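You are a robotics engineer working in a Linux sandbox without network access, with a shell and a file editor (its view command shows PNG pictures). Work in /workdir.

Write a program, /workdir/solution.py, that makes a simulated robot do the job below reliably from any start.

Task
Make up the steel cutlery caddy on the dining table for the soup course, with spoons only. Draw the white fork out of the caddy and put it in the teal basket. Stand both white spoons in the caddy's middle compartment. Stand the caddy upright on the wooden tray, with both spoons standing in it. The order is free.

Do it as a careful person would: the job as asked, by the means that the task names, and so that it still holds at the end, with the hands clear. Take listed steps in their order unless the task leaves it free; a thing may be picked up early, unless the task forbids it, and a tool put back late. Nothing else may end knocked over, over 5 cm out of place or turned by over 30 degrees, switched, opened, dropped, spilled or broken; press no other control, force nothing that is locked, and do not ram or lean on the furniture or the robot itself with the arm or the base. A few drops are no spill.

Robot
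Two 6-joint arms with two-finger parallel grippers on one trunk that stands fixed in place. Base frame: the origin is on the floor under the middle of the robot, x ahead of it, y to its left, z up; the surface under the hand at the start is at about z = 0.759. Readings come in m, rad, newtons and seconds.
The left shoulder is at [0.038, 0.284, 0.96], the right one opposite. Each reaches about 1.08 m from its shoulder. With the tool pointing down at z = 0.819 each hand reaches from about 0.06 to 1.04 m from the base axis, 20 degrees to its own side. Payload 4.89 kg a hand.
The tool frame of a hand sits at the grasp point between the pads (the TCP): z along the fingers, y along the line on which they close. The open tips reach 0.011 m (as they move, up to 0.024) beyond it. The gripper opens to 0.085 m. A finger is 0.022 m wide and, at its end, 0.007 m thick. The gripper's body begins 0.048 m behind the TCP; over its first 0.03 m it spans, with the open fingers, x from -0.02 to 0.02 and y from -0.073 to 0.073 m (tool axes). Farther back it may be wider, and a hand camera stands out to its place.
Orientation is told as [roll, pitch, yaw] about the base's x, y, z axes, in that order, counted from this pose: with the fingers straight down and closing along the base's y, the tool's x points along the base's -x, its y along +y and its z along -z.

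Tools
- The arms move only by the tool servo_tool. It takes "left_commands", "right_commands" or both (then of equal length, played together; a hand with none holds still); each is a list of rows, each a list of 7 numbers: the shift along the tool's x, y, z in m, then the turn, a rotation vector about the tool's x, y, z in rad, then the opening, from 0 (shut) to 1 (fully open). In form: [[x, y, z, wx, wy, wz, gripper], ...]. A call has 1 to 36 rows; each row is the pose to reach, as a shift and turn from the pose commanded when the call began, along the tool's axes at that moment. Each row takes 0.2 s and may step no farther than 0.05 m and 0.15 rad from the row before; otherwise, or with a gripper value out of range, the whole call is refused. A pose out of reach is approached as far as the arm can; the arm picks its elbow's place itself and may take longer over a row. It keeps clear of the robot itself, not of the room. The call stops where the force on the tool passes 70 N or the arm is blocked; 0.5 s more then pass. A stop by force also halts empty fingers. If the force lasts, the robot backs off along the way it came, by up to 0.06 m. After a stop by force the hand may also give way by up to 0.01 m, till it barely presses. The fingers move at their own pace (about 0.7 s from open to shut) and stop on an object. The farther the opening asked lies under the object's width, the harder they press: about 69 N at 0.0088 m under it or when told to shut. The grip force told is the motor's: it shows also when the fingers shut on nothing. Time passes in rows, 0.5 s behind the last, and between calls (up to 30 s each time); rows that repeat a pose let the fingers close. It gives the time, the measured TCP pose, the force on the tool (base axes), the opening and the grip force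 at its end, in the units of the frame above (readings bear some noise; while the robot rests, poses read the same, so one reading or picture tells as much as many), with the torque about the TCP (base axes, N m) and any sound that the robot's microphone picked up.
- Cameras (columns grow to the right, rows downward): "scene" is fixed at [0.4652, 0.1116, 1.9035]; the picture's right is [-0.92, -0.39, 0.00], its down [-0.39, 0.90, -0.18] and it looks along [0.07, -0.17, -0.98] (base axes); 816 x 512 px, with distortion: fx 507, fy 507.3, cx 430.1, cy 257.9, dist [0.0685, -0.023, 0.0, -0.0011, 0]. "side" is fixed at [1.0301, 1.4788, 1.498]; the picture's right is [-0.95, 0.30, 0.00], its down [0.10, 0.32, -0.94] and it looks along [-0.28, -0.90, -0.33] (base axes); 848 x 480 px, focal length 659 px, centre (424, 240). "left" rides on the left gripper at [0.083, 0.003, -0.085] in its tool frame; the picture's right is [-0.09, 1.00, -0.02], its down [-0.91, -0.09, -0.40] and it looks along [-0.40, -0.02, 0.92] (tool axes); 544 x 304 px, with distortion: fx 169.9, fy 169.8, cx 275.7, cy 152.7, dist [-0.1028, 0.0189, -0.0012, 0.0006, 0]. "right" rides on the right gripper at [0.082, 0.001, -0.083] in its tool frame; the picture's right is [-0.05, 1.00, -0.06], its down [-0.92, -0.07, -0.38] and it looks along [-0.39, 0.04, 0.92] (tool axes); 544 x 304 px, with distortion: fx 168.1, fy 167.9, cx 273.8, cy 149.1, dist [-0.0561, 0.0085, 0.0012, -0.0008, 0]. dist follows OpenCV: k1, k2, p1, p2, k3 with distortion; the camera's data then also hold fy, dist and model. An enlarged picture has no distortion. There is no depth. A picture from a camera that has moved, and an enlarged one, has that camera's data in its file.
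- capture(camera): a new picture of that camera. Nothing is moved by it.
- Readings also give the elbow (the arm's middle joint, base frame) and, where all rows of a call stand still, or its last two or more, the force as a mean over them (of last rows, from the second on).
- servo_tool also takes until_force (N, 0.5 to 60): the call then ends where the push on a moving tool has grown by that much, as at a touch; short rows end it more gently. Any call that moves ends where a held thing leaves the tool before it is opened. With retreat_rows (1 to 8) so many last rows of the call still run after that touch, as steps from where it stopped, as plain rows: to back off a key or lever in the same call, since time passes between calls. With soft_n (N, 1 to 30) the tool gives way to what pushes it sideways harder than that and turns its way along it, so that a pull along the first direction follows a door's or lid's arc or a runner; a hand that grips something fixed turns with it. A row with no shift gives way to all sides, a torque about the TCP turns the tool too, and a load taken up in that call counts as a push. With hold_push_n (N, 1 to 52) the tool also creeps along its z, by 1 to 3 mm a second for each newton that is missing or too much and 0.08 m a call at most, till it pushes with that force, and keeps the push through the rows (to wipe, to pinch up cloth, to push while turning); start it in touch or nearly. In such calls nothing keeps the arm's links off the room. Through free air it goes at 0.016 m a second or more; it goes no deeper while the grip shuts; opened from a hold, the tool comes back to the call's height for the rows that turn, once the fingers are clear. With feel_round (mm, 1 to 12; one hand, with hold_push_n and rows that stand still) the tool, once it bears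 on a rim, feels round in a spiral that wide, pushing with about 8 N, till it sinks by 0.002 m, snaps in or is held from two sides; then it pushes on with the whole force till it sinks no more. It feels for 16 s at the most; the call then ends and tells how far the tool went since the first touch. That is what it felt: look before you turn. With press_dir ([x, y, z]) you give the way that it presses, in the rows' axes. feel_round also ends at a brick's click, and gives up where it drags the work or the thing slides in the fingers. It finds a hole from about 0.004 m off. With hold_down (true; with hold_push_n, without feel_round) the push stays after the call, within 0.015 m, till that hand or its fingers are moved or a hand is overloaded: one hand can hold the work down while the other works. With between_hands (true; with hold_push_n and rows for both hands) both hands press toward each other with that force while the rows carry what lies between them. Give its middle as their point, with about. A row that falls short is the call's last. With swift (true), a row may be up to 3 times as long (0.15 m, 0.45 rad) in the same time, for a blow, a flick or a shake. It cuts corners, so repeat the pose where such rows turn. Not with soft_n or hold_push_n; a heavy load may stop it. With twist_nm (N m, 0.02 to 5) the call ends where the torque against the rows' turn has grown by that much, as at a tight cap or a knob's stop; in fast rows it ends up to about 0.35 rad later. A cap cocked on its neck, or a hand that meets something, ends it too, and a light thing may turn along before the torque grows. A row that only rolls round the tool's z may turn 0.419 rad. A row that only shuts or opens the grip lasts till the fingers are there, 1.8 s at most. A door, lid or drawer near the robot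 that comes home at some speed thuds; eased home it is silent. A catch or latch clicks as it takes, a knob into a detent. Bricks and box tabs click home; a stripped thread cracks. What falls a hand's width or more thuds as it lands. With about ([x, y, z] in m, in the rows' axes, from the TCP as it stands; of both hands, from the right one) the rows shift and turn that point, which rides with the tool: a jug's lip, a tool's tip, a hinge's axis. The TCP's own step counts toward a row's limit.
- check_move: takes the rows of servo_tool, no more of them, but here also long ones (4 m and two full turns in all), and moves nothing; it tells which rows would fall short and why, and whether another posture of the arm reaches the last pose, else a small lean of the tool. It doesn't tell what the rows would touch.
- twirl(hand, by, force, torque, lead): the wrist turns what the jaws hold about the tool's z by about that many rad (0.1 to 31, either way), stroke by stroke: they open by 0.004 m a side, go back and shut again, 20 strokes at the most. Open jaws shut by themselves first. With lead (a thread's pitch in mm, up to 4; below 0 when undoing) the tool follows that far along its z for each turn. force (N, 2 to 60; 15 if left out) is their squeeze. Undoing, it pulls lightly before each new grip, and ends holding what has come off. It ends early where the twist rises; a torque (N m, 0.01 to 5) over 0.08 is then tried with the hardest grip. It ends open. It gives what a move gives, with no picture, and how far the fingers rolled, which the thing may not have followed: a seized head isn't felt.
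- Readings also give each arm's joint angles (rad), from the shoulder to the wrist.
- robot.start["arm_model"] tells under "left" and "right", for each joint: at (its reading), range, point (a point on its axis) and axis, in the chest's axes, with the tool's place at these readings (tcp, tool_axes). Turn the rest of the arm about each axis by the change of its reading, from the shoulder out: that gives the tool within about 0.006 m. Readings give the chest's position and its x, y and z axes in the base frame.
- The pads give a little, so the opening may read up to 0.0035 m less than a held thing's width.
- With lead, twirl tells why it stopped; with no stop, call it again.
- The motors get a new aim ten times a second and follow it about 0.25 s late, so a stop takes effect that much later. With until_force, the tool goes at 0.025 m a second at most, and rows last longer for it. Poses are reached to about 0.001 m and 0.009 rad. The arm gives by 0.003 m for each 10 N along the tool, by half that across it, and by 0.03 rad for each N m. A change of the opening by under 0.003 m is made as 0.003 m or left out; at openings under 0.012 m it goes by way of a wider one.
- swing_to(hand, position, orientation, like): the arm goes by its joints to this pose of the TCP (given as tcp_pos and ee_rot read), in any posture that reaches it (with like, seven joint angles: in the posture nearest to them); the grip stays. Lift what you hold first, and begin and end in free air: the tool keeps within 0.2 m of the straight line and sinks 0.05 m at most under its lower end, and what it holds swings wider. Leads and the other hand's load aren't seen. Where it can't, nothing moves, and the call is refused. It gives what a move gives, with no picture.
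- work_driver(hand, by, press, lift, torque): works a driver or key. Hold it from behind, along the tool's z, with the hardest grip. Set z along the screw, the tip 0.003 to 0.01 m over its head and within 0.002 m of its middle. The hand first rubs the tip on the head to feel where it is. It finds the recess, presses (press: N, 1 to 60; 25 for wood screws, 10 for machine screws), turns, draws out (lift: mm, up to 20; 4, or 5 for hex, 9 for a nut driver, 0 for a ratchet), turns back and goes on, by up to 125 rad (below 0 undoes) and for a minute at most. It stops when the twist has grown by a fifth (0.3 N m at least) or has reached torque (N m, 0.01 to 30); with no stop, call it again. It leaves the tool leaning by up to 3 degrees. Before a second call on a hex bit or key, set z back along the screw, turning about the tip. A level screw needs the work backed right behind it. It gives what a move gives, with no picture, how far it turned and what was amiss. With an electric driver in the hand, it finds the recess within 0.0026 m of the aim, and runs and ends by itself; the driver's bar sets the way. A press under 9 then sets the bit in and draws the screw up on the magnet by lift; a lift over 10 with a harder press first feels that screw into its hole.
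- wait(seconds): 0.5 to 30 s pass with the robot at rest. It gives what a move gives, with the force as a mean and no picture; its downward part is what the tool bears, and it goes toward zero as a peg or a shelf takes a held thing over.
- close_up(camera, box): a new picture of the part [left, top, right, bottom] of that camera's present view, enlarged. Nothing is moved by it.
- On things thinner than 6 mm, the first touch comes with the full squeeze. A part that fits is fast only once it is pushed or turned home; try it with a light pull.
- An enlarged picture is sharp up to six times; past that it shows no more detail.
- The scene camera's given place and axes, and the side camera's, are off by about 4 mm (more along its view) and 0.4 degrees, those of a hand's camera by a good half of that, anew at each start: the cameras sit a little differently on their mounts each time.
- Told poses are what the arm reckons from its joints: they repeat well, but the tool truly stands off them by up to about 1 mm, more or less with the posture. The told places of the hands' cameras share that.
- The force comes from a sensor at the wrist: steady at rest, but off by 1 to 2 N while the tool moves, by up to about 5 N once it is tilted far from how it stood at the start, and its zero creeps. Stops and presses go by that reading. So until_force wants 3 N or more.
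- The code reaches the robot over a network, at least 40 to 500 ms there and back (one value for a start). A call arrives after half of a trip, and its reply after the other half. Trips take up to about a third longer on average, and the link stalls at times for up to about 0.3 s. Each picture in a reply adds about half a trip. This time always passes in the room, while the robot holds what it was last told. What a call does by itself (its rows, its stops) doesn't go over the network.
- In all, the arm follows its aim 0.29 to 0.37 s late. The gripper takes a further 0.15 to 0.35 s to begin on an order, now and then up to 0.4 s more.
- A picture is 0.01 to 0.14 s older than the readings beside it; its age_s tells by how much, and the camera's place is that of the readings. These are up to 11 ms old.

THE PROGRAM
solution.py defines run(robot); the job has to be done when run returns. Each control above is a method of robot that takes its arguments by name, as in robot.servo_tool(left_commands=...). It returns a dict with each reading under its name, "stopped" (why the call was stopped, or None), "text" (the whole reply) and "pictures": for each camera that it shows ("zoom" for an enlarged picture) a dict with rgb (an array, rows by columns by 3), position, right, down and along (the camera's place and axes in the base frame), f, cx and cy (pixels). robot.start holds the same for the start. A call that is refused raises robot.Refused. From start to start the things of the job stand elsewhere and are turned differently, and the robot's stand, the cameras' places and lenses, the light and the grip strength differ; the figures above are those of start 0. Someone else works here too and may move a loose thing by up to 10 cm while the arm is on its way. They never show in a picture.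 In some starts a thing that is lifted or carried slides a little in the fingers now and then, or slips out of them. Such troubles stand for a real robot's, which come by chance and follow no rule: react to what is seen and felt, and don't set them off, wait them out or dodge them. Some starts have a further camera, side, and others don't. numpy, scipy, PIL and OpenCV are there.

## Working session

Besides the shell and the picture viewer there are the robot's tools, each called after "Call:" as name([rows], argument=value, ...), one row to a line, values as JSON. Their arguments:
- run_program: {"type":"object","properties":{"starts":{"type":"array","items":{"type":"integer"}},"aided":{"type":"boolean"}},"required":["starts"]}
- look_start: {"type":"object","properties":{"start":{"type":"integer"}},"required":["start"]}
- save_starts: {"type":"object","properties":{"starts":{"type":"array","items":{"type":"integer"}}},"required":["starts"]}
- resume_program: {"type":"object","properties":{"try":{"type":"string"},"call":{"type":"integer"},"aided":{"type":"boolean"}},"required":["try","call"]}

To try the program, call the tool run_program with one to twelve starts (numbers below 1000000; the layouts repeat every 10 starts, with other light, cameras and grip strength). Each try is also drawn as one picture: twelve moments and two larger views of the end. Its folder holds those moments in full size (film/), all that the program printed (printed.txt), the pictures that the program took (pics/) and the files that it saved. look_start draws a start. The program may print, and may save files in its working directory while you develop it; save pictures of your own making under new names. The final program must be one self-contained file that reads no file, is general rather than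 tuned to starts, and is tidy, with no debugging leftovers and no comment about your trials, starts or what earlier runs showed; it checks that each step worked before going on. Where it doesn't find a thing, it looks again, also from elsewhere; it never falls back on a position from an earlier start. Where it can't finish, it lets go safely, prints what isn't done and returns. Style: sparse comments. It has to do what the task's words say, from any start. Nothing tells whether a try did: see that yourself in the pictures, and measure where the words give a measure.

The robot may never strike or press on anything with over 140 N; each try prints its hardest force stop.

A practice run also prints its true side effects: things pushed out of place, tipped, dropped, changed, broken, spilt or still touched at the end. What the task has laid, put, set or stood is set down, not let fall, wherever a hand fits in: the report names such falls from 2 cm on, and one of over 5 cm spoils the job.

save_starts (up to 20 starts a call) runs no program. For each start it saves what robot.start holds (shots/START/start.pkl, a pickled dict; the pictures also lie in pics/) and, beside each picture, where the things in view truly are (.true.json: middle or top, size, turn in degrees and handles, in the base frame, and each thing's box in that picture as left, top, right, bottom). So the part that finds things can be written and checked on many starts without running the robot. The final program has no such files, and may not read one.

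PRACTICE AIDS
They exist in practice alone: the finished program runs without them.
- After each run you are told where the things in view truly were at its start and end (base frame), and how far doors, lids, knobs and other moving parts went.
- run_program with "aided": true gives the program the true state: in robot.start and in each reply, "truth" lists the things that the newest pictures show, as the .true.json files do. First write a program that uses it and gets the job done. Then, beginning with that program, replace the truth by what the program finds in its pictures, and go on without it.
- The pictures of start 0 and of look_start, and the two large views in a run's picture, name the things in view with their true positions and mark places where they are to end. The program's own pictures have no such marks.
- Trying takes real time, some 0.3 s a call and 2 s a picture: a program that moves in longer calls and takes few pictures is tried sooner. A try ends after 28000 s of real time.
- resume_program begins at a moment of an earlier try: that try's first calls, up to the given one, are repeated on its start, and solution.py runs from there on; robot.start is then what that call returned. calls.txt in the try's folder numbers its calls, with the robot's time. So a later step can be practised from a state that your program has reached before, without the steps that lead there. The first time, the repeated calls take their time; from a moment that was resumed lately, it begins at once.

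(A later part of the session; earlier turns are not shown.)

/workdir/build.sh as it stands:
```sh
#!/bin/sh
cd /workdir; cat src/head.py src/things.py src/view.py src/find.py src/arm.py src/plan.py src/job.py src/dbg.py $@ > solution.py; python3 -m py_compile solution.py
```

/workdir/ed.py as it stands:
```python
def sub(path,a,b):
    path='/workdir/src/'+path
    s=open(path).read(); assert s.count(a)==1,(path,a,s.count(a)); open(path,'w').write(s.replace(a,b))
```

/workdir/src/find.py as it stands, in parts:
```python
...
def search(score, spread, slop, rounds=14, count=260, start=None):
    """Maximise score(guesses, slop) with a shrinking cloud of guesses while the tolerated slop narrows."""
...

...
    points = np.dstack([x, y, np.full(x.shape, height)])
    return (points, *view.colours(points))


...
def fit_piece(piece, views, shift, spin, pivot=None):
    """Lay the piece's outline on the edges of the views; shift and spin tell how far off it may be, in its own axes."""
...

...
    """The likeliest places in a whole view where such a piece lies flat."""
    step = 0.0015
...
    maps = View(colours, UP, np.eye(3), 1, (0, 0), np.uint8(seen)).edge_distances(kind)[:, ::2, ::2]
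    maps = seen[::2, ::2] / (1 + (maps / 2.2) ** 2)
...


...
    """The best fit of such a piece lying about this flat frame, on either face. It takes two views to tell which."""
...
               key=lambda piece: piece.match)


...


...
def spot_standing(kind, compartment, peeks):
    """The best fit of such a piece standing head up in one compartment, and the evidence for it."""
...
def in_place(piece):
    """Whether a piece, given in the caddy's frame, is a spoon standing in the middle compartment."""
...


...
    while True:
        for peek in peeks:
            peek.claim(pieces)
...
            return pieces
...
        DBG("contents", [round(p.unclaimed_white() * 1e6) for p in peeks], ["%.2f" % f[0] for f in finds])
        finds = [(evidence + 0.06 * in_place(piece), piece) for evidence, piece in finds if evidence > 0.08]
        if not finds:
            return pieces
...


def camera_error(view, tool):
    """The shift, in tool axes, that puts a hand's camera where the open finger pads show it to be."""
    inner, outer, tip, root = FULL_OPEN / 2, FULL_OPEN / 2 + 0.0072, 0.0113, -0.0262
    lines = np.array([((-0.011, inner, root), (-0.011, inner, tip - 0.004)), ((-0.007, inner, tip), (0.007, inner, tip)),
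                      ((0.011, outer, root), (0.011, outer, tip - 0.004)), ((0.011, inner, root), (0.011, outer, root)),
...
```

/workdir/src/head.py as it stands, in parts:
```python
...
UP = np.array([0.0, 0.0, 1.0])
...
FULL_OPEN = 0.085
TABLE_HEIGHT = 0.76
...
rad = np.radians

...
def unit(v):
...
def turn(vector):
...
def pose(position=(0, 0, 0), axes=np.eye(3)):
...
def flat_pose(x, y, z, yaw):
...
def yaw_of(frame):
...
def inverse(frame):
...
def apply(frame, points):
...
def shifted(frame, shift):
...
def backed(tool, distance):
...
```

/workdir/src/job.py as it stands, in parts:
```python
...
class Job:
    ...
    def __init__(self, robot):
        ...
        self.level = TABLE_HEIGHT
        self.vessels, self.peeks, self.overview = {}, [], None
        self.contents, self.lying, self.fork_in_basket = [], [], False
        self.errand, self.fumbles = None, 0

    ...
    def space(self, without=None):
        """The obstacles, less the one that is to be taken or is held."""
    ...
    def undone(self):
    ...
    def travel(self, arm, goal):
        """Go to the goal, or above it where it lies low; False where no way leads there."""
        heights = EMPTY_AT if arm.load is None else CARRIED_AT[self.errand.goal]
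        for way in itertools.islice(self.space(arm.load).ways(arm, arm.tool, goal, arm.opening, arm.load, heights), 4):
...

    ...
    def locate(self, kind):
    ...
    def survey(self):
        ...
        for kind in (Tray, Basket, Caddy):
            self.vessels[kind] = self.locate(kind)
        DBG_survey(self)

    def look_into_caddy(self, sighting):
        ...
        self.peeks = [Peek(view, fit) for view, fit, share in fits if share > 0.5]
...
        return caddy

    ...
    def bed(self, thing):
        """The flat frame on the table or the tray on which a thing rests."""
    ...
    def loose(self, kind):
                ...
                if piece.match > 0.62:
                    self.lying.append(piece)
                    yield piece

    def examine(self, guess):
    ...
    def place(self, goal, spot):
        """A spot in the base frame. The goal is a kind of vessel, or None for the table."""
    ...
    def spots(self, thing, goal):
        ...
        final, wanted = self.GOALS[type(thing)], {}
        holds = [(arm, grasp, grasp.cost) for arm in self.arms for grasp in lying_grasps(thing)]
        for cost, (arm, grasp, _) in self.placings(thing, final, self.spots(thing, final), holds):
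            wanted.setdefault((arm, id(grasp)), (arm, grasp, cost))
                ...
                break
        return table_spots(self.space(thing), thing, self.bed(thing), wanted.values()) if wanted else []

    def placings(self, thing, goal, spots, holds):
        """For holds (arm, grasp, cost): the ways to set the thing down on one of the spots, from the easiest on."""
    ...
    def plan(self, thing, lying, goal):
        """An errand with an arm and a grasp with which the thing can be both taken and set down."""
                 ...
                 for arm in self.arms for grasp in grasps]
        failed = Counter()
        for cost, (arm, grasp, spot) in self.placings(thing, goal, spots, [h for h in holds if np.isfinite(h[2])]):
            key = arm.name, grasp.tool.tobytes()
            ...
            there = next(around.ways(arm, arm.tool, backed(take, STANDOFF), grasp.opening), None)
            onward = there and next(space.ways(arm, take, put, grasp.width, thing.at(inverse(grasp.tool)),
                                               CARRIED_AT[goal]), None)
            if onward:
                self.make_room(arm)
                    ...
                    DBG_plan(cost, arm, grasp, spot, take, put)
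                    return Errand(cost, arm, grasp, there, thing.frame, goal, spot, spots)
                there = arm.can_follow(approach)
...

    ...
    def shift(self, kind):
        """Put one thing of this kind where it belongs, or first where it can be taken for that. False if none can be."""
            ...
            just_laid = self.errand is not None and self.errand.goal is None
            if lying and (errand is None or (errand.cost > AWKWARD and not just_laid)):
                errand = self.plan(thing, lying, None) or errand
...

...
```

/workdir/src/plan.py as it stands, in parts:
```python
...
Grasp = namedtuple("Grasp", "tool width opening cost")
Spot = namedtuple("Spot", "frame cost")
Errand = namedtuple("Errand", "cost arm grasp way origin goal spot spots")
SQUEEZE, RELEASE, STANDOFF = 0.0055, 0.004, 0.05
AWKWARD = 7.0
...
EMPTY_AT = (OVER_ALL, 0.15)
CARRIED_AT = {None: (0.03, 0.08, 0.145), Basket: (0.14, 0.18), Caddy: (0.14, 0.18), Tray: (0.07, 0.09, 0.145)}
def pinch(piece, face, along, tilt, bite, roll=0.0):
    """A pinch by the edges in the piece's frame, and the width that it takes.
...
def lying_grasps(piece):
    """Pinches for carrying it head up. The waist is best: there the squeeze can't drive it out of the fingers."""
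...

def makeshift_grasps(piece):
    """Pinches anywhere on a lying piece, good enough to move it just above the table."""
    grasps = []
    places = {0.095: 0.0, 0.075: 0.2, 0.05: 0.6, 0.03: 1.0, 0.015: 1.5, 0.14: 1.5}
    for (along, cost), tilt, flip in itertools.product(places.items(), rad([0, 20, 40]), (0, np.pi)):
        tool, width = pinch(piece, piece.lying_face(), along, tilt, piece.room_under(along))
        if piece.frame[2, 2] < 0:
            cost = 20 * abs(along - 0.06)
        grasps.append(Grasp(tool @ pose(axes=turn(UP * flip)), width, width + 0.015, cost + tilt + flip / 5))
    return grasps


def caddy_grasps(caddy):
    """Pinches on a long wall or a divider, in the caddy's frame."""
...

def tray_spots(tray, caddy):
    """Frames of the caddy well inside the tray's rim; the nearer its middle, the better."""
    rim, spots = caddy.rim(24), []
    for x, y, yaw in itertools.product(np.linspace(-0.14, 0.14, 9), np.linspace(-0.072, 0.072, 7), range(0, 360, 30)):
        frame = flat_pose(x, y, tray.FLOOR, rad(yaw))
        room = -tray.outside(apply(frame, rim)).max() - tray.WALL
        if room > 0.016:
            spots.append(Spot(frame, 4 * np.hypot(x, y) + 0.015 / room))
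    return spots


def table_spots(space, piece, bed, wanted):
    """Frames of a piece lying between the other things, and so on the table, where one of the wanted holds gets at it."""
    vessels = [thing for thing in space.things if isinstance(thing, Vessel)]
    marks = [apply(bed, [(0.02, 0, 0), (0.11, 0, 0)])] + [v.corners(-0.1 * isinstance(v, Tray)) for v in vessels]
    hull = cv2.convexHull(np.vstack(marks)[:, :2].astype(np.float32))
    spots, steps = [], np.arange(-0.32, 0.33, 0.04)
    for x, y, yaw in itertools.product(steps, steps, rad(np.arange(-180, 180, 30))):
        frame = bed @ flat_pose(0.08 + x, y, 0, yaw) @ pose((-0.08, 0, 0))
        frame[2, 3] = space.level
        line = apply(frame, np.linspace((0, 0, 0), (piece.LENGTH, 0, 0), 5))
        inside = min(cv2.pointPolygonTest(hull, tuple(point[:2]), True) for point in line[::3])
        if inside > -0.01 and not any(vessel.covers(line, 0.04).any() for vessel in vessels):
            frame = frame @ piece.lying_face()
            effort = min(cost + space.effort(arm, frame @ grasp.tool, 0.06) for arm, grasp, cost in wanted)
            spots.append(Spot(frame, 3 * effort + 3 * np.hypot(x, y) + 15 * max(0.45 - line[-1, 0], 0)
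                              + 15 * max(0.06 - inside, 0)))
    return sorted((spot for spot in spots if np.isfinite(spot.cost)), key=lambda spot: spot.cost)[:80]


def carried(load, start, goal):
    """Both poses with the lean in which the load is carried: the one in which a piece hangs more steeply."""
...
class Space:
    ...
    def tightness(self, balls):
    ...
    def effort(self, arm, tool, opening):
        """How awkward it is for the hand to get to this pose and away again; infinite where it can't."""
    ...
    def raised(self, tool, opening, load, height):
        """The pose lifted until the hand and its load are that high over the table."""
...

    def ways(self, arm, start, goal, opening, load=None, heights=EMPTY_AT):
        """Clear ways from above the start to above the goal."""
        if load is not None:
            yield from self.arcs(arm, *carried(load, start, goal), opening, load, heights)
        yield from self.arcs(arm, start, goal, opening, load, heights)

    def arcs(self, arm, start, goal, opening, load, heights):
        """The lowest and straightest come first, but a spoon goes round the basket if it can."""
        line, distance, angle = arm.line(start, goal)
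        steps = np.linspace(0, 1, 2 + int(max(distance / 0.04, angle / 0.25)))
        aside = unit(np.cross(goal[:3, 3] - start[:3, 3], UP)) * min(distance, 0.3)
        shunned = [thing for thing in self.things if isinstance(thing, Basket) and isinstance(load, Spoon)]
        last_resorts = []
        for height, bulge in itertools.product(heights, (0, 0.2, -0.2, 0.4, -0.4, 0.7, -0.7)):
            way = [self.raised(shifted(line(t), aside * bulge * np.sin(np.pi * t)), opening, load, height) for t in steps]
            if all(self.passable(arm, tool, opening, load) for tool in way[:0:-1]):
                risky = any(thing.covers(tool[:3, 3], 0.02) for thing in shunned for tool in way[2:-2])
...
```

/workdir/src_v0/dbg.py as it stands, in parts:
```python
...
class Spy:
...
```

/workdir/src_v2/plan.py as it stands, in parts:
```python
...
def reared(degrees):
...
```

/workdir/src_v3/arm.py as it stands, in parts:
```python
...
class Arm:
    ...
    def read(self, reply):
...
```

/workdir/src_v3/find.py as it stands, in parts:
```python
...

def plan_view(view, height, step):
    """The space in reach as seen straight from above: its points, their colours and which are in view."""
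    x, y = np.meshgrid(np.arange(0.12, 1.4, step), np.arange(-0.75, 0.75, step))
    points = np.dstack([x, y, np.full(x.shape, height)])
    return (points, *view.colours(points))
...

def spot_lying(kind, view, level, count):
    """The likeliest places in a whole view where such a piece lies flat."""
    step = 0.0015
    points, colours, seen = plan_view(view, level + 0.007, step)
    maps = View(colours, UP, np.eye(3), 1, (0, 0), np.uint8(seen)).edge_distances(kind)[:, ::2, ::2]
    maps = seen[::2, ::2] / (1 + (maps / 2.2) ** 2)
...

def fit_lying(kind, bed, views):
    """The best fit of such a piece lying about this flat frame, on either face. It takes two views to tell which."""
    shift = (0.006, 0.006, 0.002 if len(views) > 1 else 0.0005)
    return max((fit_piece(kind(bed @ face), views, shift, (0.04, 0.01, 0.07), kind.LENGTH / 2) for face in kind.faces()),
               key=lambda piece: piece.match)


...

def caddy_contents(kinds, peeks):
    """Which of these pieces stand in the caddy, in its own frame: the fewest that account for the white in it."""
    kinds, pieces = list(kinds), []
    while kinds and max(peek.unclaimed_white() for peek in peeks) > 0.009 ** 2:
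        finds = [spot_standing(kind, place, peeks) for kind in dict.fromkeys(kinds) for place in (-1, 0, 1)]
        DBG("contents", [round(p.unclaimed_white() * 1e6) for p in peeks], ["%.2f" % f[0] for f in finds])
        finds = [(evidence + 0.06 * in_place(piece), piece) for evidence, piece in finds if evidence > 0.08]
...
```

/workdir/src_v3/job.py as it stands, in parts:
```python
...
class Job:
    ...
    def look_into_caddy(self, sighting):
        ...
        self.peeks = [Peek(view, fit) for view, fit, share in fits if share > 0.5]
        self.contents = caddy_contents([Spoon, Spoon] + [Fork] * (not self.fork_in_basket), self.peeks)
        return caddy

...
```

```bash
cd /workdir && grep -c "Tilting shifts" src/job.py && python3 - <<'EOF'
from ed import sub
sub('find.py','''    """The space in reach as seen straight from above: its points, their colours and which are in view."""
    x, y = np.meshgrid(np.arange(0.12, 1.4, step), np.arange(-0.75, 0.75, step))
''','''    """A region as seen straight from above: its points, their colours and which are in view."""
    (left, near), (right, far) = np.min(region, axis=0)[:2], np.max(region, axis=0)[:2]
    x, y = np.meshgrid(np.arange(left, right, step), np.arange(near, far, step))
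''')
sub('find.py','''    (left, near), (right, far) = np.min(region, axis=0)[:2], np.max(region, axis=0)[:2]
    x, y = np.meshgrid(np.arange(left, right, step), np.arange(near, far, step))
''','''    x, y = np.meshgrid(*(np.arange(ends.min(), ends.max(), step) for ends in np.transpose(region)[:2]))
''')
sub('find.py','def plan_view(view, height, step):','def plan_view(view, height, step, region=IN_REACH):')
sub('head.py','TABLE_HEIGHT = 0.76\n','TABLE_HEIGHT = 0.76\nIN_REACH = ((0.12, -0.75), (1.4, 0.75))\n')
sub('find.py','''def spot_lying(kind, view, level, count):
    """The likeliest places in a whole view where such a piece lies flat."""
    step = 0.0015
    points, colours, seen = plan_view(view, level + 0.007, step)
''','''def spot_lying(kind, view, level, count, region=IN_REACH):
    """The likeliest places in a whole view where such a piece lies flat."""
    step = 0.0015
    points, colours, seen = plan_view(view, level + 0.007, step, region)
''')
sub('find.py','''def fit_lying(kind, bed, views):''','''def fit_lying(kind, bed, views, slope=0.01):''')
sub('find.py','''    shift = (0.006, 0.006, 0.002 if len(views) > 1 else 0.0005)
    return max((fit_piece(kind(bed @ face), views, shift, (0.04, 0.01, 0.07), kind.LENGTH / 2) for face in kind.faces()),
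               key=lambda piece: piece.match)
''','''    shift, spin = (0.006, 0.006, 0.002 if len(views) > 1 else 0.0005), (0.04, slope, 0.07)
    return max((fit_piece(kind(bed @ face), views, shift, spin, kind.LENGTH / 2) for face in kind.faces()),
               key=lambda piece: piece.match)


def across_rim(kinds, caddy, views):
    """The piece that lies across the caddy's top, if any, as a list and in the caddy's frame."""
    top = caddy.frame[2, 3] + caddy.size[2] - 0.003
    fits = [fit_lying(kind, guess.frame, views, 0.06) for kind in dict.fromkeys(kinds) for view in views
            for guess in spot_lying(kind, view, top, 1, caddy.corners(0.08)) if caddy.covers(guess.middle())]
    DBG("across", [(f.NAME, round(f.match, 2)) for f in fits])
    best = sorted((fit for fit in fits if fit.match > 0.64), key=lambda fit: -fit.match)[:1]
    return [piece.at(inverse(caddy.frame) @ piece.frame) for piece in best]
''')
sub('find.py','''    return isinstance(piece, Spoon) and abs(piece.point(0.06)[0]) < Caddy.DIVIDER
''','''    return isinstance(piece, Spoon) and abs(piece.point(0.06)[0]) < Caddy.DIVIDER and piece.frame[2, 0] > 0.5
''')
sub('find.py','''def caddy_contents(kinds, peeks):
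    """Which of these pieces stand in the caddy, in its own frame: the fewest that account for the white in it."""
    kinds, pieces = list(kinds), []
    while kinds and max(peek.unclaimed_white() for peek in peeks) > 0.009 ** 2:
        finds = [spot_standing(kind, place, peeks) for kind in dict.fromkeys(kinds) for place in (-1, 0, 1)]
''','''def caddy_contents(kinds, peeks, on_top):
    """Which of these pieces are in the caddy, in its own frame: the fewest that account for the white in it."""
    pieces = list(on_top)
    while True:
        for peek in peeks:
            peek.claim(pieces)
        if max(peek.unclaimed_white() for peek in peeks) < 0.009 ** 2:
            return pieces
        missing = Counter(kinds) - Counter(map(type, pieces))
        finds = [spot_standing(kind, place, peeks) for kind in missing for place in (-1, 0, 1)]
''')
sub('find.py','''        if not finds:
            break
        piece = max(finds, key=lambda find: find[0])[1]
        pieces.append(piece)
        kinds.remove(type(piece))
        for peek in peeks:
            peek.claim(pieces)
    return pieces
''','''        if not finds:
            return pieces
        pieces.append(max(finds, key=lambda find: find[0])[1])
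''')
sub('job.py','''        self.contents = caddy_contents([Spoon, Spoon] + [Fork] * (not self.fork_in_basket), self.peeks)
''','''        kinds = [Spoon, Spoon] + [Fork] * (not self.fork_in_basket)
        self.contents = caddy_contents(kinds, self.peeks, across_rim(kinds, caddy, views))
''')
EOF
cat > t18.py <<'EOF'
from t4 import *
import re,util,t4
def surveys(run):
    log=runlog(run); pf=picfiles(run); L=open(f'runs/{run}/out.txt').read().split('\n')
    for i,l in enumerate(L):
        m=re.search(r'survey caddy \[([^\]]*)\] (-?\d+)',l)
        if m:
            n=int(l[1:].split()[0]); ns=[x[0] for x in log if x[0]<=n and x[1]=='close_up' and x[2]['camera']!='scene'][-2:]
            yield n,Caddy(flat_pose(*map(float,m.group(1).split()),rad(float(m.group(2))))),[V(pf[k]) for k in ns]
if __name__=='__main__':
  for run in sum([runs(p) for p in sys.argv[1:]],[]):
    o=[]; util.DBG=lambda *a:o.append(max([(float(b),n[0]) for n,b in a[1]],default=(0,'')))
    t0=time.time()
    for n,c,views in surveys(run): across_rim([Spoon,Fork],c,views)
    print(run[-3:],' '.join('%.2f%s'%x for x in o),'%.1fs'%((time.time()-t0)/len(o)))
EOF
export OMP_NUM_THREADS=1; (python3 t18.py 019 > /tmp/a.txt 2>&1 & python3 t18.py 018 > /tmp/b.txt 2>&1; wait; cat /tmp/a.txt /tmp/b.txt)
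```

```text
1
130 0.27f 0.00 0.28s 0.27s 0.26s 0.38s 0.7s
131 0.28f 0.00 0.00 0.00 0.00 0.00 0.2s
132 0.35f 0.00 0.30s 0.00 0.29s 0.44f 0.5s
133 0.28f 0.00 0.00 0.00 0.00 0.41s 0.00 0.00 0.00 0.3s
134 0.29f 0.38s 0.28s 0.30s 0.29s 0.9s
135 0.26f 0.88f 0.89f 0.90f 0.89f 0.88f 0.00 0.00 0.00 0.00 0.26s 1.1s
136 0.00 0.00 0.00 0.25s 0.00 0.2s
137 0.26f 0.00 0.37f 0.32f 0.30s 0.7s
138 0.53s 0.53s 0.52s 0.00 0.50s 0.49s 0.46s 0.24s 0.7s
139 0.26f 0.00 0.00 0.00 0.00 0.00 0.34s 0.3s
140 0.49s 0.43s 0.28s 0.29s 0.30s 0.40s 0.7s
141 0.27f 0.00 0.47s 0.00 0.47s 0.00 0.4s
120 0.00 0.00 0.00 0.32s 0.32s 0.4s
121 0.50s 0.46s 0.00 0.47s 0.48s 0.43f 0.37f 0.32s 0.00 0.00 0.00 0.00 0.00 0.6s
122 0.32f 0.00 0.00 0.00 0.00 0.00 0.31s 0.00 0.3s
123 0.27f 0.00 0.00 0.17s 0.00 0.5s
124 0.27f 0.54s 0.29s 0.46f 0.51f 0.33s 0.33s 0.31s 0.55s 0.52f 0.8s
125 0.00 0.00 0.00 0.00 0.00 0.26s 0.22s 0.22s 0.31s 0.4s
126 0.00 0.00 0.00 0.00 0.00 0.37s 0.00 0.37s 0.36s 0.4s
127 0.26f 0.25f 0.00 0.00 0.00 0.41s 0.30s 0.27s 0.00 0.5s
128 0.50s 0.51s 0.49s 0.48s 0.47s 0.48s 0.52s 0.41s 0.00 0.7s
129 0.00 0.00 0.00 0.00 0.00 0.54s 0.00 0.2s
```

```bash
cd /workdir && sed -i 's/if fit.match > 0.64)/if fit.match > 0.68)/' src/find.py && cat > t19.py <<'EOF'
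from t4 import *
import t4
t4.DBG_plan=lambda *a:None
def cases(seed,count):
    rng=np.random.default_rng(seed)
    while count:
        k=rng.integers(10); j,T=mk(k); B,C=T['basket'],T['caddy']
        p=C.middle()+(B.middle()-C.middle())*rng.uniform(0,1)+rng.normal(0,0.08,3)*(1,1,0)
        f=Fork(flat_pose(p[0],p[1],j.level,rng.uniform(-np.pi,np.pi))@pose((-0.082,0,0))@Fork.faces()[rng.integers(2)])
        if any(v.covers(f.points(),0.0).any() for v in j.vessels.values()): continue
        count-=1; yield k,j,f
if __name__=='__main__':
  for k,j,f in cases(int(sys.argv[1]),20):
    B,C=j.vessels[Basket],j.vessels[Caddy]
    d=lambda v:(v.outside(apply(inverse(v.frame),f.point(np.array([0,0.082,0.164]))))*1000).round().astype(int)
    e=j.plan(f,True,Basket); r=None if e else j.plan(f,True,None)
    res='direct %.0f'%e.cost if e else 'reloc %.0f'%r.cost if r else 'FAIL'
    if res=='FAIL':
        j.vessels[Caddy]=C.at(j.vessels[Tray].frame); res+=' (free after caddy)' if j.plan(f,True,Basket) or j.plan(f,True,None) else ' HARD'
    print(k,'face',int(f.frame[2,2]>0),d(B),d(C),res,flush=True)
EOF
export OMP_NUM_THREADS=1; (timeout 560 python3 t19.py 1 > /tmp/a.txt 2>&1 & timeout 560 python3 t19.py 2 > /tmp/b.txt 2>&1; wait; cat /tmp/a.txt /tmp/b.txt | sed -E 's/ +/ /g')
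```

```text
4 face 0 [64 25 75] [ 17 72 127] direct 1
2 face 0 [176 167 161] [126 90 106] direct 0
0 face 1 [36 66 96] [224 152 90] direct 0
8 face 0 [105 43 52] [233 161 100] direct 21
2 face 0 [ 59 94 149] [459 434 422] direct 1
1 face 1 [73 63 98] [ 76 83 109] reloc 8
0 face 0 [48 41 57] [143 149 175] reloc 6
9 face 1 [122 52 7] [273 194 118] reloc 3
0 face 1 [ 83 123 163] [105 111 158] direct 0
2 face 0 [113 40 28] [198 273 351] reloc 2
1 face 1 [264 230 210] [209 127 46] direct 2
1 face 1 [93 44 66] [162 116 75] reloc 9
7 face 1 [147 71 25] [79 30 59] FAIL (free after caddy)
8 face 1 [119 80 42] [ 44 74 143] direct 5
5 face 1 [145 77 33] [145 77 9] direct 8
6 face 0 [173 101 51] [101 109 145] direct 1
3 face 1 [418 355 291] [ 3 82 161] direct 0
3 face 1 [ 96 94 123] [326 314 321] direct 0
2 face 0 [120 175 242] [134 90 70] direct 1
1 face 0 [ 40 71 140] [100 94 91] FAIL HARD
8 face 1 [313 253 205] [186 105 30] direct 5
9 face 1 [143 108 105] [ 88 115 176] direct 0
0 face 0 [218 136 56] [ 47 55 120] direct 1
4 face 1 [176 130 85] [ 20 76 144] direct 0
2 face 1 [250 242 238] [76 13 37] reloc 3
8 face 1 [108 175 242] [43 22 64] direct 15
6 face 0 [ 25 103 181] [112 171 243] direct 0
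2 face 0 [288 257 249] [152 74 17] direct 8
5 face 0 [14 17 26] [186 107 29] FAIL HARD
5 face 1 [168 93 19] [142 92 81] direct 6
3 face 0 [396 370 343] [87 78 72] direct 1
0 face 1 [59 36 93] [248 318 393] FAIL HARD
5 face 0 [63 14 38] [223 145 74] reloc 5
6 face 1 [175 100 46] [188 114 57] direct 1
5 face 1 [61 41 82] [ 96 163 237] direct 1
7 face 1 [384 302 221] [227 145 63] direct 1
1 face 1 [90 60 60] [ 69 144 224] direct 16
9 face 0 [23 26 65] [66 32 52] direct 17
4 face 0 [56 31 25] [98 56 70] FAIL HARD
5 face 0 [64 44 54] [ 0 80 159] direct 19
```

```bash
cd /workdir && python3 - <<'EOF'
from ed import sub
sub('plan.py','''    """Pinches anywhere on a lying piece, good enough to move it just above the table."""
    grasps = []
    places = {0.095: 0.0, 0.075: 0.2, 0.05: 0.6, 0.03: 1.0, 0.015: 1.5, 0.14: 1.5}
    for (along, cost), tilt, flip in itertools.product(places.items(), rad([0, 20, 40]), (0, np.pi)):
        tool, width = pinch(piece, piece.lying_face(), along, tilt, piece.room_under(along))
        if piece.frame[2, 2] < 0:
            cost = 20 * abs(along - 0.06)
        grasps.append(Grasp(tool @ pose(axes=turn(UP * flip)), width, width + 0.015, cost + tilt + flip / 5))
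    return grasps
''','''    """Pinches anywhere on a lying piece, also leaning away from a wall, good enough to move it just above the table."""
    grasps = []
    places = {0.095: 0.0, 0.075: 0.2, 0.05: 0.6, 0.03: 1.0, 0.015: 1.5, 0.14: 1.5}
    for (along, cost), tilt, roll in itertools.product(places.items(), rad([0, 20, 40]), rad([0, 12, -12, 22, -22])):
        bite = piece.room_under(along) - (piece.width(along) / 2 + 0.012) * abs(np.sin(roll))
        if roll and bite < 0.002:
            continue
        tool, width = pinch(piece, piece.lying_face(), along, tilt, bite, roll)
        cost = (cost if piece.frame[2, 2] > 0 else 20 * abs(along - 0.06)) + tilt + 12 * abs(roll)
        opening = width + (0.009 if roll else 0.015)
        grasps += [Grasp(tool @ flat_pose(0, 0, 0, flip), width, opening, cost + flip / 5) for flip in (0, np.pi)]
    return grasps
''')
EOF
python3 - <<'EOF'
from t4 import *
for K in (Fork,Spoon):
    for F in K.faces(): print(K.NAME,[round(1000*K(F).room_under(a),1) for a in (0.015,0.03,0.05,0.075,0.095,0.12,0.14)])
EOF
export OMP_NUM_THREADS=1; (timeout 560 python3 t19.py 1 > /tmp/a.txt 2>&1 & timeout 560 python3 t19.py 2 > /tmp/b.txt 2>&1; wait; cat /tmp/a.txt /tmp/b.txt | sed -E 's/ +/ /g' | grep -v direct)
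```

```text
fork [np.float64(2.8), np.float64(3.7), np.float64(6.1), np.float64(8.6), np.float64(9.2), np.float64(3.9), np.float64(3.6)]
fork [np.float64(1.8), np.float64(2.1), np.float64(1.5), np.float64(1.3), np.float64(2.4), np.float64(9.9), np.float64(11.9)]
spoon [np.float64(2.0), np.float64(3.6), np.float64(5.9), np.float64(8.7), np.float64(9.7), np.float64(9.6), np.float64(10.4)]
spoon [np.float64(7.5), np.float64(6.2), np.float64(4.2), np.float64(2.0), np.float64(1.4), np.float64(1.9), np.float64(1.6)]
1 face 1 [73 63 98] [ 76 83 109] reloc 8
0 face 0 [48 41 57] [143 149 175] reloc 6
9 face 1 [122 52 7] [273 194 118] reloc 3
2 face 0 [113 40 28] [198 273 351] reloc 2
1 face 1 [93 44 66] [162 116 75] reloc 9
7 face 1 [147 71 25] [79 30 59] FAIL (free after caddy)
1 face 0 [ 40 71 140] [100 94 91] FAIL HARD
2 face 1 [250 242 238] [76 13 37] reloc 3
5 face 0 [14 17 26] [186 107 29] FAIL HARD
0 face 1 [59 36 93] [248 318 393] FAIL HARD
5 face 0 [63 14 38] [223 145 74] reloc 5
4 face 0 [56 31 25] [98 56 70] FAIL HARD
```

```bash
cd /workdir && cat > t20.py <<'EOF'
from t19 import *
for seed,idx in ((1,(12,19)),(2,(8,11,18))):
  for i,(k,j,f) in enumerate(cases(seed,20)):
    if i not in idx: continue
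    sp=j.space(f); G=makeshift_grasps(f)
    holds=[(a,g,g.cost+sp.effort(a,f.frame@g.tool,g.opening)) for a in j.arms for g in G]; holds=[h for h in holds if np.isfinite(h[2])]
    free=[g for g in G if np.isfinite(sp.tightness(place_balls(f.frame@g.tool,hand_balls(round(g.opening,3)))))]
    spots=j.spots(f,None)
    pl=list(itertools.islice(j.placings(f,None,spots,holds),30))
    print(k,'grasps',len(G),'free',len(free),'holds',len(holds),'spots',len(spots),'placings',len(pl),f.middle().round(2))
    for c,(a,g,s) in pl[:3]:
        take,put=f.frame@g.tool,s.frame@g.tool
        print('  ',round(c,1),next(j.space().ways(a,a.tool,backed(take,STANDOFF),g.opening),None) is not None,next(sp.ways(a,take,put,g.width,f.at(inverse(g.tool)),CARRIED_AT[None]),None) is not None)
EOF
python3 t20.py
```

```text
7 grasps 96 free 7 holds 14 spots 2 placings 0 [0.49 0.03 0.77]
1 grasps 60 free 37 holds 0 spots 6 placings 0 [ 0.96 -0.13  0.76]
5 grasps 60 free 0 holds 0 spots 17 placings 0 [ 0.52 -0.35  0.76]
0 grasps 96 free 32 holds 0 spots 47 placings 0 [ 0.3  -0.26  0.77]
4 grasps 60 free 0 holds 0 spots 0 placings 0 [ 0.61 -0.23  0.76]
```

```bash
cd /workdir && python3 - <<'EOF'
from ed import sub
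import re
old=open('src_v3/plan.py').read(); new=open('src/plan.py').read()
cut=lambda s:s[s.index('def makeshift_grasps'):s.index('def caddy_grasps')]
sub('plan.py',cut(new),cut(old))
sub('plan.py','''def table_spots(space, piece, bed, wanted):
    """Frames of a piece lying between the other things, and so on the table, where one of the wanted holds gets at it."""
    vessels = [thing for thing in space.things if isinstance(thing, Vessel)]
    marks = [apply(bed, [(0.02, 0, 0), (0.11, 0, 0)])] + [v.corners(-0.1 * isinstance(v, Tray)) for v in vessels]
    hull = cv2.convexHull(np.vstack(marks)[:, :2].astype(np.float32))
''','''def table_spots(space, piece, bed, footprints, wanted):
    """Frames of a piece lying between the footprints, and so on the table, where one of the wanted holds gets at it."""
    vessels = [thing for thing in space.things if isinstance(thing, Vessel)]
    hull = cv2.convexHull(np.vstack(footprints)[:, :2].astype(np.float32))
''')
sub('job.py','''        return table_spots(self.space(thing), thing, self.bed(thing), wanted.values()) if wanted else []
''','''        return table_spots(self.space(thing), thing, self.bed(thing), self.footprints, wanted.values()) if wanted else []
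''')
sub('job.py','''        self.vessels, self.peeks, self.overview = {}, [], None
''','''        self.vessels, self.footprints, self.peeks, self.overview = {}, [], [], None
''')
sub('job.py','''            self.vessels[kind] = self.locate(kind)
''','''            self.vessels[kind] = self.locate(kind)
            self.footprints.append(self.vessels[kind].corners(-0.1 * (kind is Tray)))
''')
sub('job.py','''                    self.lying.append(piece)
''','''                    self.lying.append(piece)
                    self.footprints.append(piece.point([0.02, 0.11]))
''')
EOF
cat >> t4.py <<'EOF'
_spots=Job.spots
def _sp(j,thing,goal):
    if not goal: j.footprints+=[v.corners(-0.1*(k is Tray)) for k,v in j.vessels.items()]+[thing.point([0.02,0.11])]
    return _spots(j,thing,goal)
Job.spots=_sp
EOF
python3 - <<'EOF'
s=open('/workdir/t4.py').read(); i=s.index("if __name__"); k=s.index("_spots=Job.spots")
open('/workdir/t4.py','w').write(s[:i]+s[k:]+s[i:k])
EOF
cat > t21.py <<'EOF'
from t4 import *
import t4
t4.DBG_plan=lambda *a:None
def layout(seed):
    rng=np.random.default_rng(seed); U=rng.uniform; k=rng.integers(10); j,T=mk(k); z=j.level
    fork=T['fork'].at(inverse(T['caddy'].frame)@T['fork'].frame)
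    while True:
        C=Caddy(flat_pose(U(0.5,0.92),U(-0.42,0.25),z,U(-3.2,3.2))); B=Basket(flat_pose(U(0.3,0.96),U(-0.45,-0.05),z,U(-3.2,3.2)))
        R=Tray(flat_pose(U(0.78,1.05),U(-0.32,0.34),z,U(-3.2,3.2)))
        S=[Spoon(flat_pose(U(0.28,0.8),U(-0.22,0.3),z,U(-3.2,3.2))@pose((-0.078,0,0))) for _ in range(2)]
        pts=lambda t:t.points() if isinstance(t,Piece) else apply(t.frame,t.rim())
        if any(v.covers(pts(o),0.035).any() for v in (C,B,R) for o in (C,B,R,*S) if o is not v): continue
        if S[0].distance(S[1].points()).min()<0.04 or min(pts(t)[:,0].min() for t in (B,*S))<0.22: continue
        j.vessels={Tray:R,Basket:B,Caddy:C}; j.contents=[fork]; return j,S
def job(seed):
    j,S=layout(seed); out=[]; blocked=Counter(); tries=Counter(); t0=time.time()
    desc=' '.join('%s(%.2f,%.2f,%.0f)'%(t.NAME[0],*t.middle()[:2],np.degrees(yaw_of(t.frame))) for t in (*j.vessels.values(),*S))
    j.footprints+=[v.corners(-0.1*(k is Tray)) for k,v in j.vessels.items()]
    def loose(kind):
        j.lying=list(S)
        for s in list(S):
            if isinstance(s,kind): j.footprints.append(s.point([0.02,0.11])); yield s
    j.loose=loose; st={}
    j.take=lambda thing,lying: st.update(t=thing)
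    def deliver():
        e=j.errand; t=st['t']; out.append('%s%s%.0f'%(t.NAME[0],'>' if e.goal else '~',e.cost))
        if t in S: S.remove(t)
        if isinstance(t,Fork): j.contents=[c for c in j.contents if not isinstance(c,Fork)]
        if e.goal is None: S.append(t.at(e.spot.frame))
        elif e.goal is Basket: j.fork_in_basket=True; out[-1]+='@%.0f'%np.degrees(np.arcsin(e.spot.frame[2,0]))
        elif e.goal is Tray: j.vessels[Caddy]=t.at(j.place(Tray,e.spot))
        else:
            f=e.spot.frame; el=np.degrees(np.arcsin(f[2,0])); f=f@reared((73-el)*np.sign(f[2,2])); f[2,3]=0.0095; j.contents.append(Spoon(f))
    j.deliver=deliver
    while True:
        und=j.undone(); hope=[k for k in und if tries[k]<j.TRIES[k] and blocked[k]<2]
        if not hope: break
        k=min(hope,key=lambda k:blocked[k]); tries[k]+=1; j.lying=[]
        if not j.shift(k): blocked[k]+=1; out.append(k.NAME[0]+'X')
    _print(seed,' '.join(out),'%.0fs'%(time.time()-t0),*(['FAIL',desc] if und else [desc] if 'X' in ''.join(out) else []),flush=True)
_print=print; t4.print=lambda *a:None
if __name__=='__main__':
    for s in range(int(sys.argv[1]),int(sys.argv[2])): job(s)
EOF
export OMP_NUM_THREADS=1; (timeout 560 python3 t21.py 0 30 > /tmp/a.txt 2>&1 & timeout 560 python3 t21.py 30 60 > /tmp/b.txt 2>&1; wait; cat /tmp/a.txt /tmp/b.txt)
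```

```text
0 f>7@20 s>3 s~12 s>4 cX cX 19s FAIL t(0.91,0.28,98) b(0.36,-0.29,137) c(0.66,-0.38,83) s(0.76,-0.15,-156) s(0.32,0.23,49)
1 f>5@20 s>2 s>6 c>3 12s
2 f>3@14 s>2 s~14 s>4 c>8 10s
3 f>3@14 s>2 s>6 c>3 10s
4 f>3@14 s>6 s~12 s>4 c>3 12s
5 f>5@14 s>3 s~20 s>6 c>3 8s
6 f>3@14 s>2 s>6 c>3 7s
7 f>11@34 s>3 s>7 c>3 8s
8 f>4@20 s>2 s~20 s>6 c>2 14s
9 f>6@20 s>2 s~12 s>4 c>3 15s
10 f>3@14 s>4 s>4 c>3 8s
11 f>3@14 s>2 s>4 c>3 9s
12 f>5@14 s>2 s>6 c>3 5s
13 f>3@14 s>2 s~12 s>4 c>4 11s
14 f>3@14 s>3 s>4 c>2 9s
15 f>3@14 s>3 s>4 c>3 7s
16 f>3@14 s>2 s>4 c>3 12s
17 f>3@14 s>2 s~14 s>4 c>3 12s
18 f>3@14 s>4 s~12 s>4 c>4 12s
19 f>3@14 s>2 s>4 c>3 9s
20 f>3@14 s>2 s>4 c>3 9s
21 f>3@14 s>2 s>4 c>3 10s
22 f>3@14 s>3 s~12 s>4 c>3 14s
23 f>4@14 s>2 s~12 s>4 c>3 15s
24 f>6@26 s>2 s~12 s>4 c>3 18s
25 f>3@14 s>5 s~13 s>4 c>2 13s
26 f>3@14 s>2 s>4 c>3 7s
27 f>4@14 s>2 s>4 cX cX 10s FAIL t(1.05,0.32,133) b(0.76,-0.07,126) c(0.69,-0.39,-28) s(0.41,0.07,99) s(0.56,0.21,-114)
28 f>4@14 s~7 s>2 s>4 c>7 8s
29 f>3@14 s>3 s>6 c>3 10s
30 f>3@14 s>2 s>4 c>2 11s
31 f>3@14 s>2 s~12 s>4 c>8 12s
32 f>3@14 s>2 s~13 s>4 c>3 13s
33 f>3@14 s>5 s~13 s>4 c>3 10s
34 f>4@14 s>3 s>5 c>4 9s
35 f>3@14 s>2 s~20 s>6 c>3 12s
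36 f>3@14 s>2 s>4 c>3 9s
37 f>3@14 s>2 s>4 c>3 9s
38 f>4@17 s>2 s>4 c>3 9s
39 f>3@14 s~7 s>6 s>6 c>4 10s
40 f>3@14 s>4 s>4 c>2 8s
41 f>4@14 s>2 s~12 s>4 c>3 12s
42 f>4@14 s>3 s>4 c>3 9s
43 f>3@14 s~7 s>6 s>4 c>3 13s
44 f>4@14 s~7 s>2 s>4 c>3 11s
45 fX s>2 s>4 c>3 f>9@25 61s t(0.90,-0.31,110) b(0.63,-0.43,-31) c(0.78,0.16,45) s(0.50,0.18,60) s(0.59,-0.07,180)
46 f>3@14 s>2 s~12 s>4 c>3 14s
47 f>4@14 s>3 s~13 s>4 c>4 16s
48 f>3@14 s>2 s>6 c>4 10s
49 f>4@14 s>2 s>4 c>2 12s
50 f>3@14 s>4 s>4 c>3 10s
51 f>3@14 s>3 s>4 c>3 7s
52 f>3@14 s>2 s>4 c>2 9s
53 f>3@14 s>2 s>4 c>2 9s
54 f>3@14 s>3 s~13 s>4 c>2 13s
55 f>3@14 s>2 s>4 c>3 13s
56 f>4@20 s~7 s>16 s>4 c>2 15s
57 f>4@14 s>2 s~12 s>4 c>8 12s
58 f>6@17 s~6 s>2 s>6 c>5 7s
59 f>3@14 s>2 s>4 c>2 7s
```

```bash
cd /workdir && python3 - <<'EOF'
from ed import sub
s=open('src/plan.py').read()
cut=lambda a,b:s[s.index(a):s.index(b)]
sub('plan.py',cut('def tray_spots','def carried'),'''def tray_spots(tray, caddy):
    """Frames of the caddy well inside the tray's rim: best near its middle, and turned to cross the rim end first."""
    rim, spots = caddy.rim(24), []
    way_in = np.argmax(np.abs(apply(inverse(tray.frame), caddy.middle()) / tray.size)[:2])
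    for x, y, yaw in itertools.product(np.linspace(-0.14, 0.14, 9), np.linspace(-0.072, 0.072, 7), range(0, 360, 30)):
        frame = flat_pose(x, y, tray.FLOOR, rad(yaw))
        room = -tray.outside(apply(frame, rim)).max() - tray.WALL
        if room > 0.016:
            spots.append(Spot(frame, 4 * np.hypot(x, y) + 0.015 / room + frame[way_in, 1] ** 2))
    return spots


def table_spots(space, thing, footprints, wanted):
    """Frames of a thing between the footprints, and so on the table, where one of the wanted holds gets at it."""
    vessels = [other for other in space.things if isinstance(other, Vessel)]
    hull = cv2.convexHull(np.vstack(footprints)[:, :2].astype(np.float32))
    origin = flat_pose(*thing.middle()[:2], space.level, yaw_of(thing.frame))
    lie = pose((-0.08, 0, 0)) @ thing.lying_face() if isinstance(thing, Piece) else np.eye(4)
    spots, steps = [], np.arange(-0.32, 0.33, 0.04)
    for x, y, yaw in itertools.product(steps, steps, rad(np.arange(-180, 180, 30))):
        frame = origin @ flat_pose(x, y, 0, yaw)
        line = apply(frame, np.linspace((-0.08, 0, 0), (0.08, 0, 0), 5))
        inside = min(cv2.pointPolygonTest(hull, tuple(point[:2]), True) for point in line[::3])
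        if inside > -0.01 and not any(vessel.covers(line, 0.04).any() for vessel in vessels):
            effort = min(cost + space.effort(arm, frame @ lie @ grasp.tool, 0.06) for arm, grasp, cost in wanted)
            spots.append(Spot(frame @ lie, 3 * effort + 3 * np.hypot(x, y) + 15 * max(0.45 - line[-1, 0], 0)
                              + 15 * max(0.06 - inside, 0)))
    return sorted((spot for spot in spots if np.isfinite(spot.cost)), key=lambda spot: spot.cost)[:80]


''')
sub('plan.py',cut('    def ways(self','        shunned = '),'''    def ways(self, arm, start, goal, opening, load=None, heights=EMPTY_AT):
        """Clear ways from above the start to above the goal."""
        if isinstance(load, Caddy):
            yield from self.arcs(arm, start, goal, opening, load, heights[:1], turned_by=0.3)
        if load is not None:
            yield from self.arcs(arm, *carried(load, start, goal), opening, load, heights)
        yield from self.arcs(arm, start, goal, opening, load, heights)

    def arcs(self, arm, start, goal, opening, load, heights, turned_by=1.0):
        """The lowest and straightest come first, but a spoon goes round the basket if it can."""
        line, distance, angle = arm.line(start, goal)
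        steps = np.linspace(0, 1, 2 + int(max(distance / 0.04, angle / 0.25 / turned_by)))
        straight = [pose(line(t)[:3, 3], line(min(t / turned_by, 1))[:3, :3]) for t in steps]
        aside = np.outer(np.sin(np.pi * steps), unit(np.cross(goal[:3, 3] - start[:3, 3], UP)) * min(distance, 0.3))
''')
sub('plan.py','''            way = [self.raised(shifted(line(t), aside * bulge * np.sin(np.pi * t)), opening, load, height) for t in steps]
''','''            way = [self.raised(tool, opening, load, height) for tool in map(shifted, straight, bulge * aside)]
''')
sub('job.py','''        holds = [(arm, grasp, grasp.cost) for arm in self.arms for grasp in lying_grasps(thing)]
''','''        grasps = caddy_grasps(thing) if isinstance(thing, Caddy) else lying_grasps(thing)
        holds = [(arm, grasp, grasp.cost) for arm in self.arms for grasp in grasps]
''')
sub('job.py','table_spots(self.space(thing), thing, self.bed(thing), self.footprints,','table_spots(self.space(thing), thing, self.footprints,')
sub('job.py','''            if lying and (errand is None or (errand.cost > AWKWARD and not just_laid)):''','''            if errand is None or (lying and errand.cost > AWKWARD and not just_laid):''')
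EOF
sed -i 's/        if e.goal is None: S.append(t.at(e.spot.frame))/        if e.goal is None and isinstance(t,Caddy): j.vessels[Caddy]=t.at(e.spot.frame)\n        elif e.goal is None: S.append(t.at(e.spot.frame))/; s/j.vessels\[Caddy\]=t.at(j.place(Tray,e.spot))/j.vessels[Caddy]=t.at(j.place(Tray,e.spot)); out[-1]+="@%.1f"%e.spot.cost/' t21.py
export OMP_NUM_THREADS=1; ( (python3 t21.py 0 1; python3 t21.py 45 46; timeout 400 python3 t21.py 60 90) > /tmp/a.txt 2>&1 & (python3 t21.py 27 28; timeout 480 python3 t21.py 90 125) > /tmp/b.txt 2>&1; wait; cat /tmp/a.txt /tmp/b.txt | tr '\n' '|')
```

```text
Traceback (most recent call last):|  File "/workdir/t21.py", line 44, in <module>|    for s in range(int(sys.argv[1]),int(sys.argv[2])): job(s)|                                                       ~~~^^^|  File "/workdir/t21.py", line 40, in job|    if not j.shift(k): blocked[k]+=1; out.append(k.NAME[0]+'X')|           ~~~~~~~^^^|  File "<string>", line 483, in shift|  File "<string>", line 342, in plan|  File "/workdir/t4.py", line 22, in _sp|    if not goal: j.footprints+=[v.corners(-0.1*(k is Tray)) for k,v in j.vessels.items()]+[thing.point([0.02,0.11])]|                                                                                           ^^^^^^^^^^^|AttributeError: 'Caddy' object has no attribute 'point'. Did you mean: 'tint'?|45 f~5 f>0@14 s>2 s>4 c>3@0.2 39s|Traceback (most recent call last):|  File "/workdir/t21.py", line 44, in <module>|    for s in range(int(sys.argv[1]),int(sys.argv[2])): job(s)|                                                       ~~~^^^|  File "/workdir/t21.py", line 40, in job|    if not j.shift(k): blocked[k]+=1; out.append(k.NAME[0]+'X')|           ~~~~~~~^^^|  File "<string>", line 483, in shift|  File "<string>", line 342, in plan|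  File "/workdir/t4.py", line 22, in _sp|    if not goal: j.footprints+=[v.corners(-0.1*(k is Tray)) for k,v in j.vessels.items()]+[thing.point([0.02,0.11])]|                                                                                           ^^^^^^^^^^^|AttributeError: 'Caddy' object has no attribute 'point'. Did you mean: 'tint'?|Traceback (most recent call last):|  File "/workdir/t21.py", line 44, in <module>|    for s in range(int(sys.argv[1]),int(sys.argv[2])): job(s)|                                                       ~~~^^^|  File "/workdir/t21.py", line 40, in job|    if not j.shift(k): blocked[k]+=1; out.append(k.NAME[0]+'X')|           ~~~~~~~^^^|  File "<string>", line 483, in shift|  File "<string>", line 342, in plan|  File "/workdir/t4.py", line 22, in _sp|    if not goal: j.footprints+=[v.corners(-0.1*(k is Tray)) for k,v in j.vessels.items()]+[thing.point([0.02,0.11])]|                                                                                           ^^^^^^^^^^^|AttributeError: 'Caddy' object has no attribute 'point'. Did you mean: 'tint'?|90 f>9@25 s~7 s>14 s>4 c>5@1.9 18s|Traceback (most recent call last):|  File "/workdir/t21.py", line 44, in <module>|    for s in range(int(sys.argv[1]),int(sys.argv[2])): job(s)|                                                       ~~~^^^|  File "/workdir/t21.py", line 40, in job|    if not j.shift(k): blocked[k]+=1; out.append(k.NAME[0]+'X')|           ~~~~~~~^^^|  File "<string>", line 483, in shift|  File "<string>", line 342, in plan|  File "/workdir/t4.py", line 22, in _sp|    if not goal: j.footprints+=[v.corners(-0.1*(k is Tray)) for k,v in j.vessels.items()]+[thing.point([0.02,0.11])]|                                                                                           ^^^^^^^^^^^|AttributeError: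 'Caddy' object has no attribute 'point'. Did you mean: 'tint'?|
```

```bash
cd /workdir && sed -i 's/    if not goal: j.footprints+=/    if not goal and isinstance(thing,Piece): j.footprints+=/' t4.py && python3 - <<'EOF'
from ed import sub
sub('plan.py','"cost arm grasp way origin goal spot spots"','"cost arm grasp way heights origin goal spot spots"')
sub('job.py','else CARRIED_AT[self.errand.goal]','else self.errand.heights')
sub('job.py','''        failed = Counter()
''','''        heights = CARRIED_AT[Caddy if isinstance(thing, Piece) and not lying else goal]
        failed = Counter()
''')
sub('job.py','''            onward = there and next(space.ways(arm, take, put, grasp.width, thing.at(inverse(grasp.tool)),
                                               CARRIED_AT[goal]), None)
''','''            onward = there and next(space.ways(arm, take, put, grasp.width, thing.at(inverse(grasp.tool)), heights), None)
''')
sub('job.py','Errand(cost, arm, grasp, there, thing.frame','Errand(cost, arm, grasp, there, heights, thing.frame')
EOF
export OMP_NUM_THREADS=1; ( (python3 t21.py 0 1; timeout 480 python3 t21.py 60 90) > /tmp/a.txt 2>&1 & (python3 t21.py 27 28; timeout 480 python3 t21.py 90 125) > /tmp/b.txt 2>&1; wait; cat /tmp/a.txt /tmp/b.txt | tr '\n' '|')
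```

```text
0 f>7@20 s>3 s~12 s>4 c~6 c>2@0.3 20s|60 f>9@29 s>2 s>4 c~7 c>2@0.3 19s|61 f>3@14 s>2 s>5 c>3@0.6 12s|62 f>3@14 s>3 s>7 c>3@0.3 6s|63 f>9@25 s~8 s>6 s>6 c>4@0.5 19s|64 f>3@14 s>2 s~12 s>4 c>2@0.3 13s|65 f>3@14 s>2 s>4 c>2@0.3 8s|66 f>5@20 s>6 s>4 c>3@0.3 13s|67 f>3@14 s>2 s>4 c>3@0.3 7s|68 f>3@14 s>2 s>4 c>3@0.3 11s|69 f>5@14 s~7 s>2 s>4 c~9 c>3@0.7 15s|70 f>4@14 s>2 s>4 c>2@0.3 7s|71 f>3@14 s>3 s>4 c>2@0.3 11s|72 f>3@14 s>2 s>6 c>2@0.3 8s|73 f>3@14 s>2 s>4 c>3@0.6 9s|74 f>3@14 s>2 s>4 c>3@0.6 9s|75 f>4@14 s>2 s~12 s>4 c>3@0.5 8s|76 f>3@14 s>2 s~12 s>4 c>8@1.2 13s|77 f>4@14 s~7 s>2 s>4 c>8@1.8 13s|78 f>3@14 s~6 s>2 s>4 c~9 c>7@0.4 14s|79 f>3@14 s>5 s>4 c>2@0.3 7s|80 f>3@14 s>2 s~20 s>6 c>3@0.7 10s|81 f>4@14 s>2 s>4 c>4@1.3 9s|82 f>3@14 s>2 s>4 c>2@0.2 9s|83 f>7@29 s>2 s>4 c>3@0.2 10s|84 f>5@14 s>2 s>4 c>2@0.3 6s|85 f>3@14 s>3 s>4 c>3@0.4 9s|86 f>3@14 s>2 s>4 c>2@0.2 8s|87 f>9@25 s>4 s~12 s>4 c>3@0.7 24s|88 f>3@14 s>2 s~14 s>5 c>2@0.2 12s|89 f>3@14 s>2 s>4 c>3@0.4 11s|27 f>4@14 s>2 s>4 c~8 c>7@0.8 11s|90 f>9@25 s~7 s>14 s>4 c>5@1.9 18s|91 f>3@14 s>6 s~14 s>4 c~10 c>8@1.3 13s|92 f>3@14 s>6 s>6 c>3@0.3 6s|93 f>3@14 s>2 s~12 s>4 c>3@0.6 12s|94 f>4@14 s~9 s>2 s>4 c>3@1.0 11s|95 f>3@14 s>2 s>4 c~8 c>3@0.6 7s|96 f>3@14 s>2 s>4 c~7 c>2@0.3 9s|97 f>3@14 s>2 s>4 c>3@0.6 11s|98 f>3@14 s>2 s~12 s>4 c>2@0.3 12s|99 f>3@14 s>3 s>4 c~8 c>3@0.4 8s|100 f>3@14 s>3 s>4 c>2@0.4 10s|101 f>5@17 s>2 s~20 s>6 c>3@0.4 8s|102 f>3@14 s>3 s>4 c>3@0.7 7s|103 f>3@14 s>2 s>7 c>3@0.4 9s|104 f>3@14 s~8 s>2 s>4 c>3@0.6 12s|105 f>5@17 s>2 s>6 c>3@0.5 4s|106 f>3@14 s>4 s>4 c>4@1.0 4s|107 f>3@14 s>2 s>4 c>4@1.3 10s|108 f>4@14 s>2 s~14 s>4 c>3@0.6 12s|109 f>4@20 s>2 s>6 c~8 c>3@0.7 12s|110 f>3@14 s~7 s>2 s>6 c>5@0.3 12s|111 f>3@14 s~8 s>2 s>5 c>2@0.2 8s|112 f>3@14 s>2 s>7 c>3@0.3 7s|113 f>3@14 s>2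 s>7 c>3@0.4 3s|114 f>3@14 s>6 s>4 c>8@0.8 5s|115 f>4@14 s>2 s~12 s>4 c~8 c>8@0.7 12s|116 f>3@14 s>2 s>7 c>3@0.3 9s|117 f>3@14 s>3 s>4 c>3@0.7 6s|118 f>3@14 s>2 s>7 c>3@0.4 9s|119 f>3@14 s>2 s~12 s>4 c>2@0.3 13s|120 f>3@14 s~7 s~8 s>2 s>4 c>4@1.0 12s|121 f>3@14 s>2 s>6 c>3@0.6 8s|122 f>3@14 s>2 s>4 c>2@0.3 10s|123 f>4@14 s>2 s>6 c>3@0.3 7s|124 f>3@14 s>2 s>4 c>3@0.6 9s|
```

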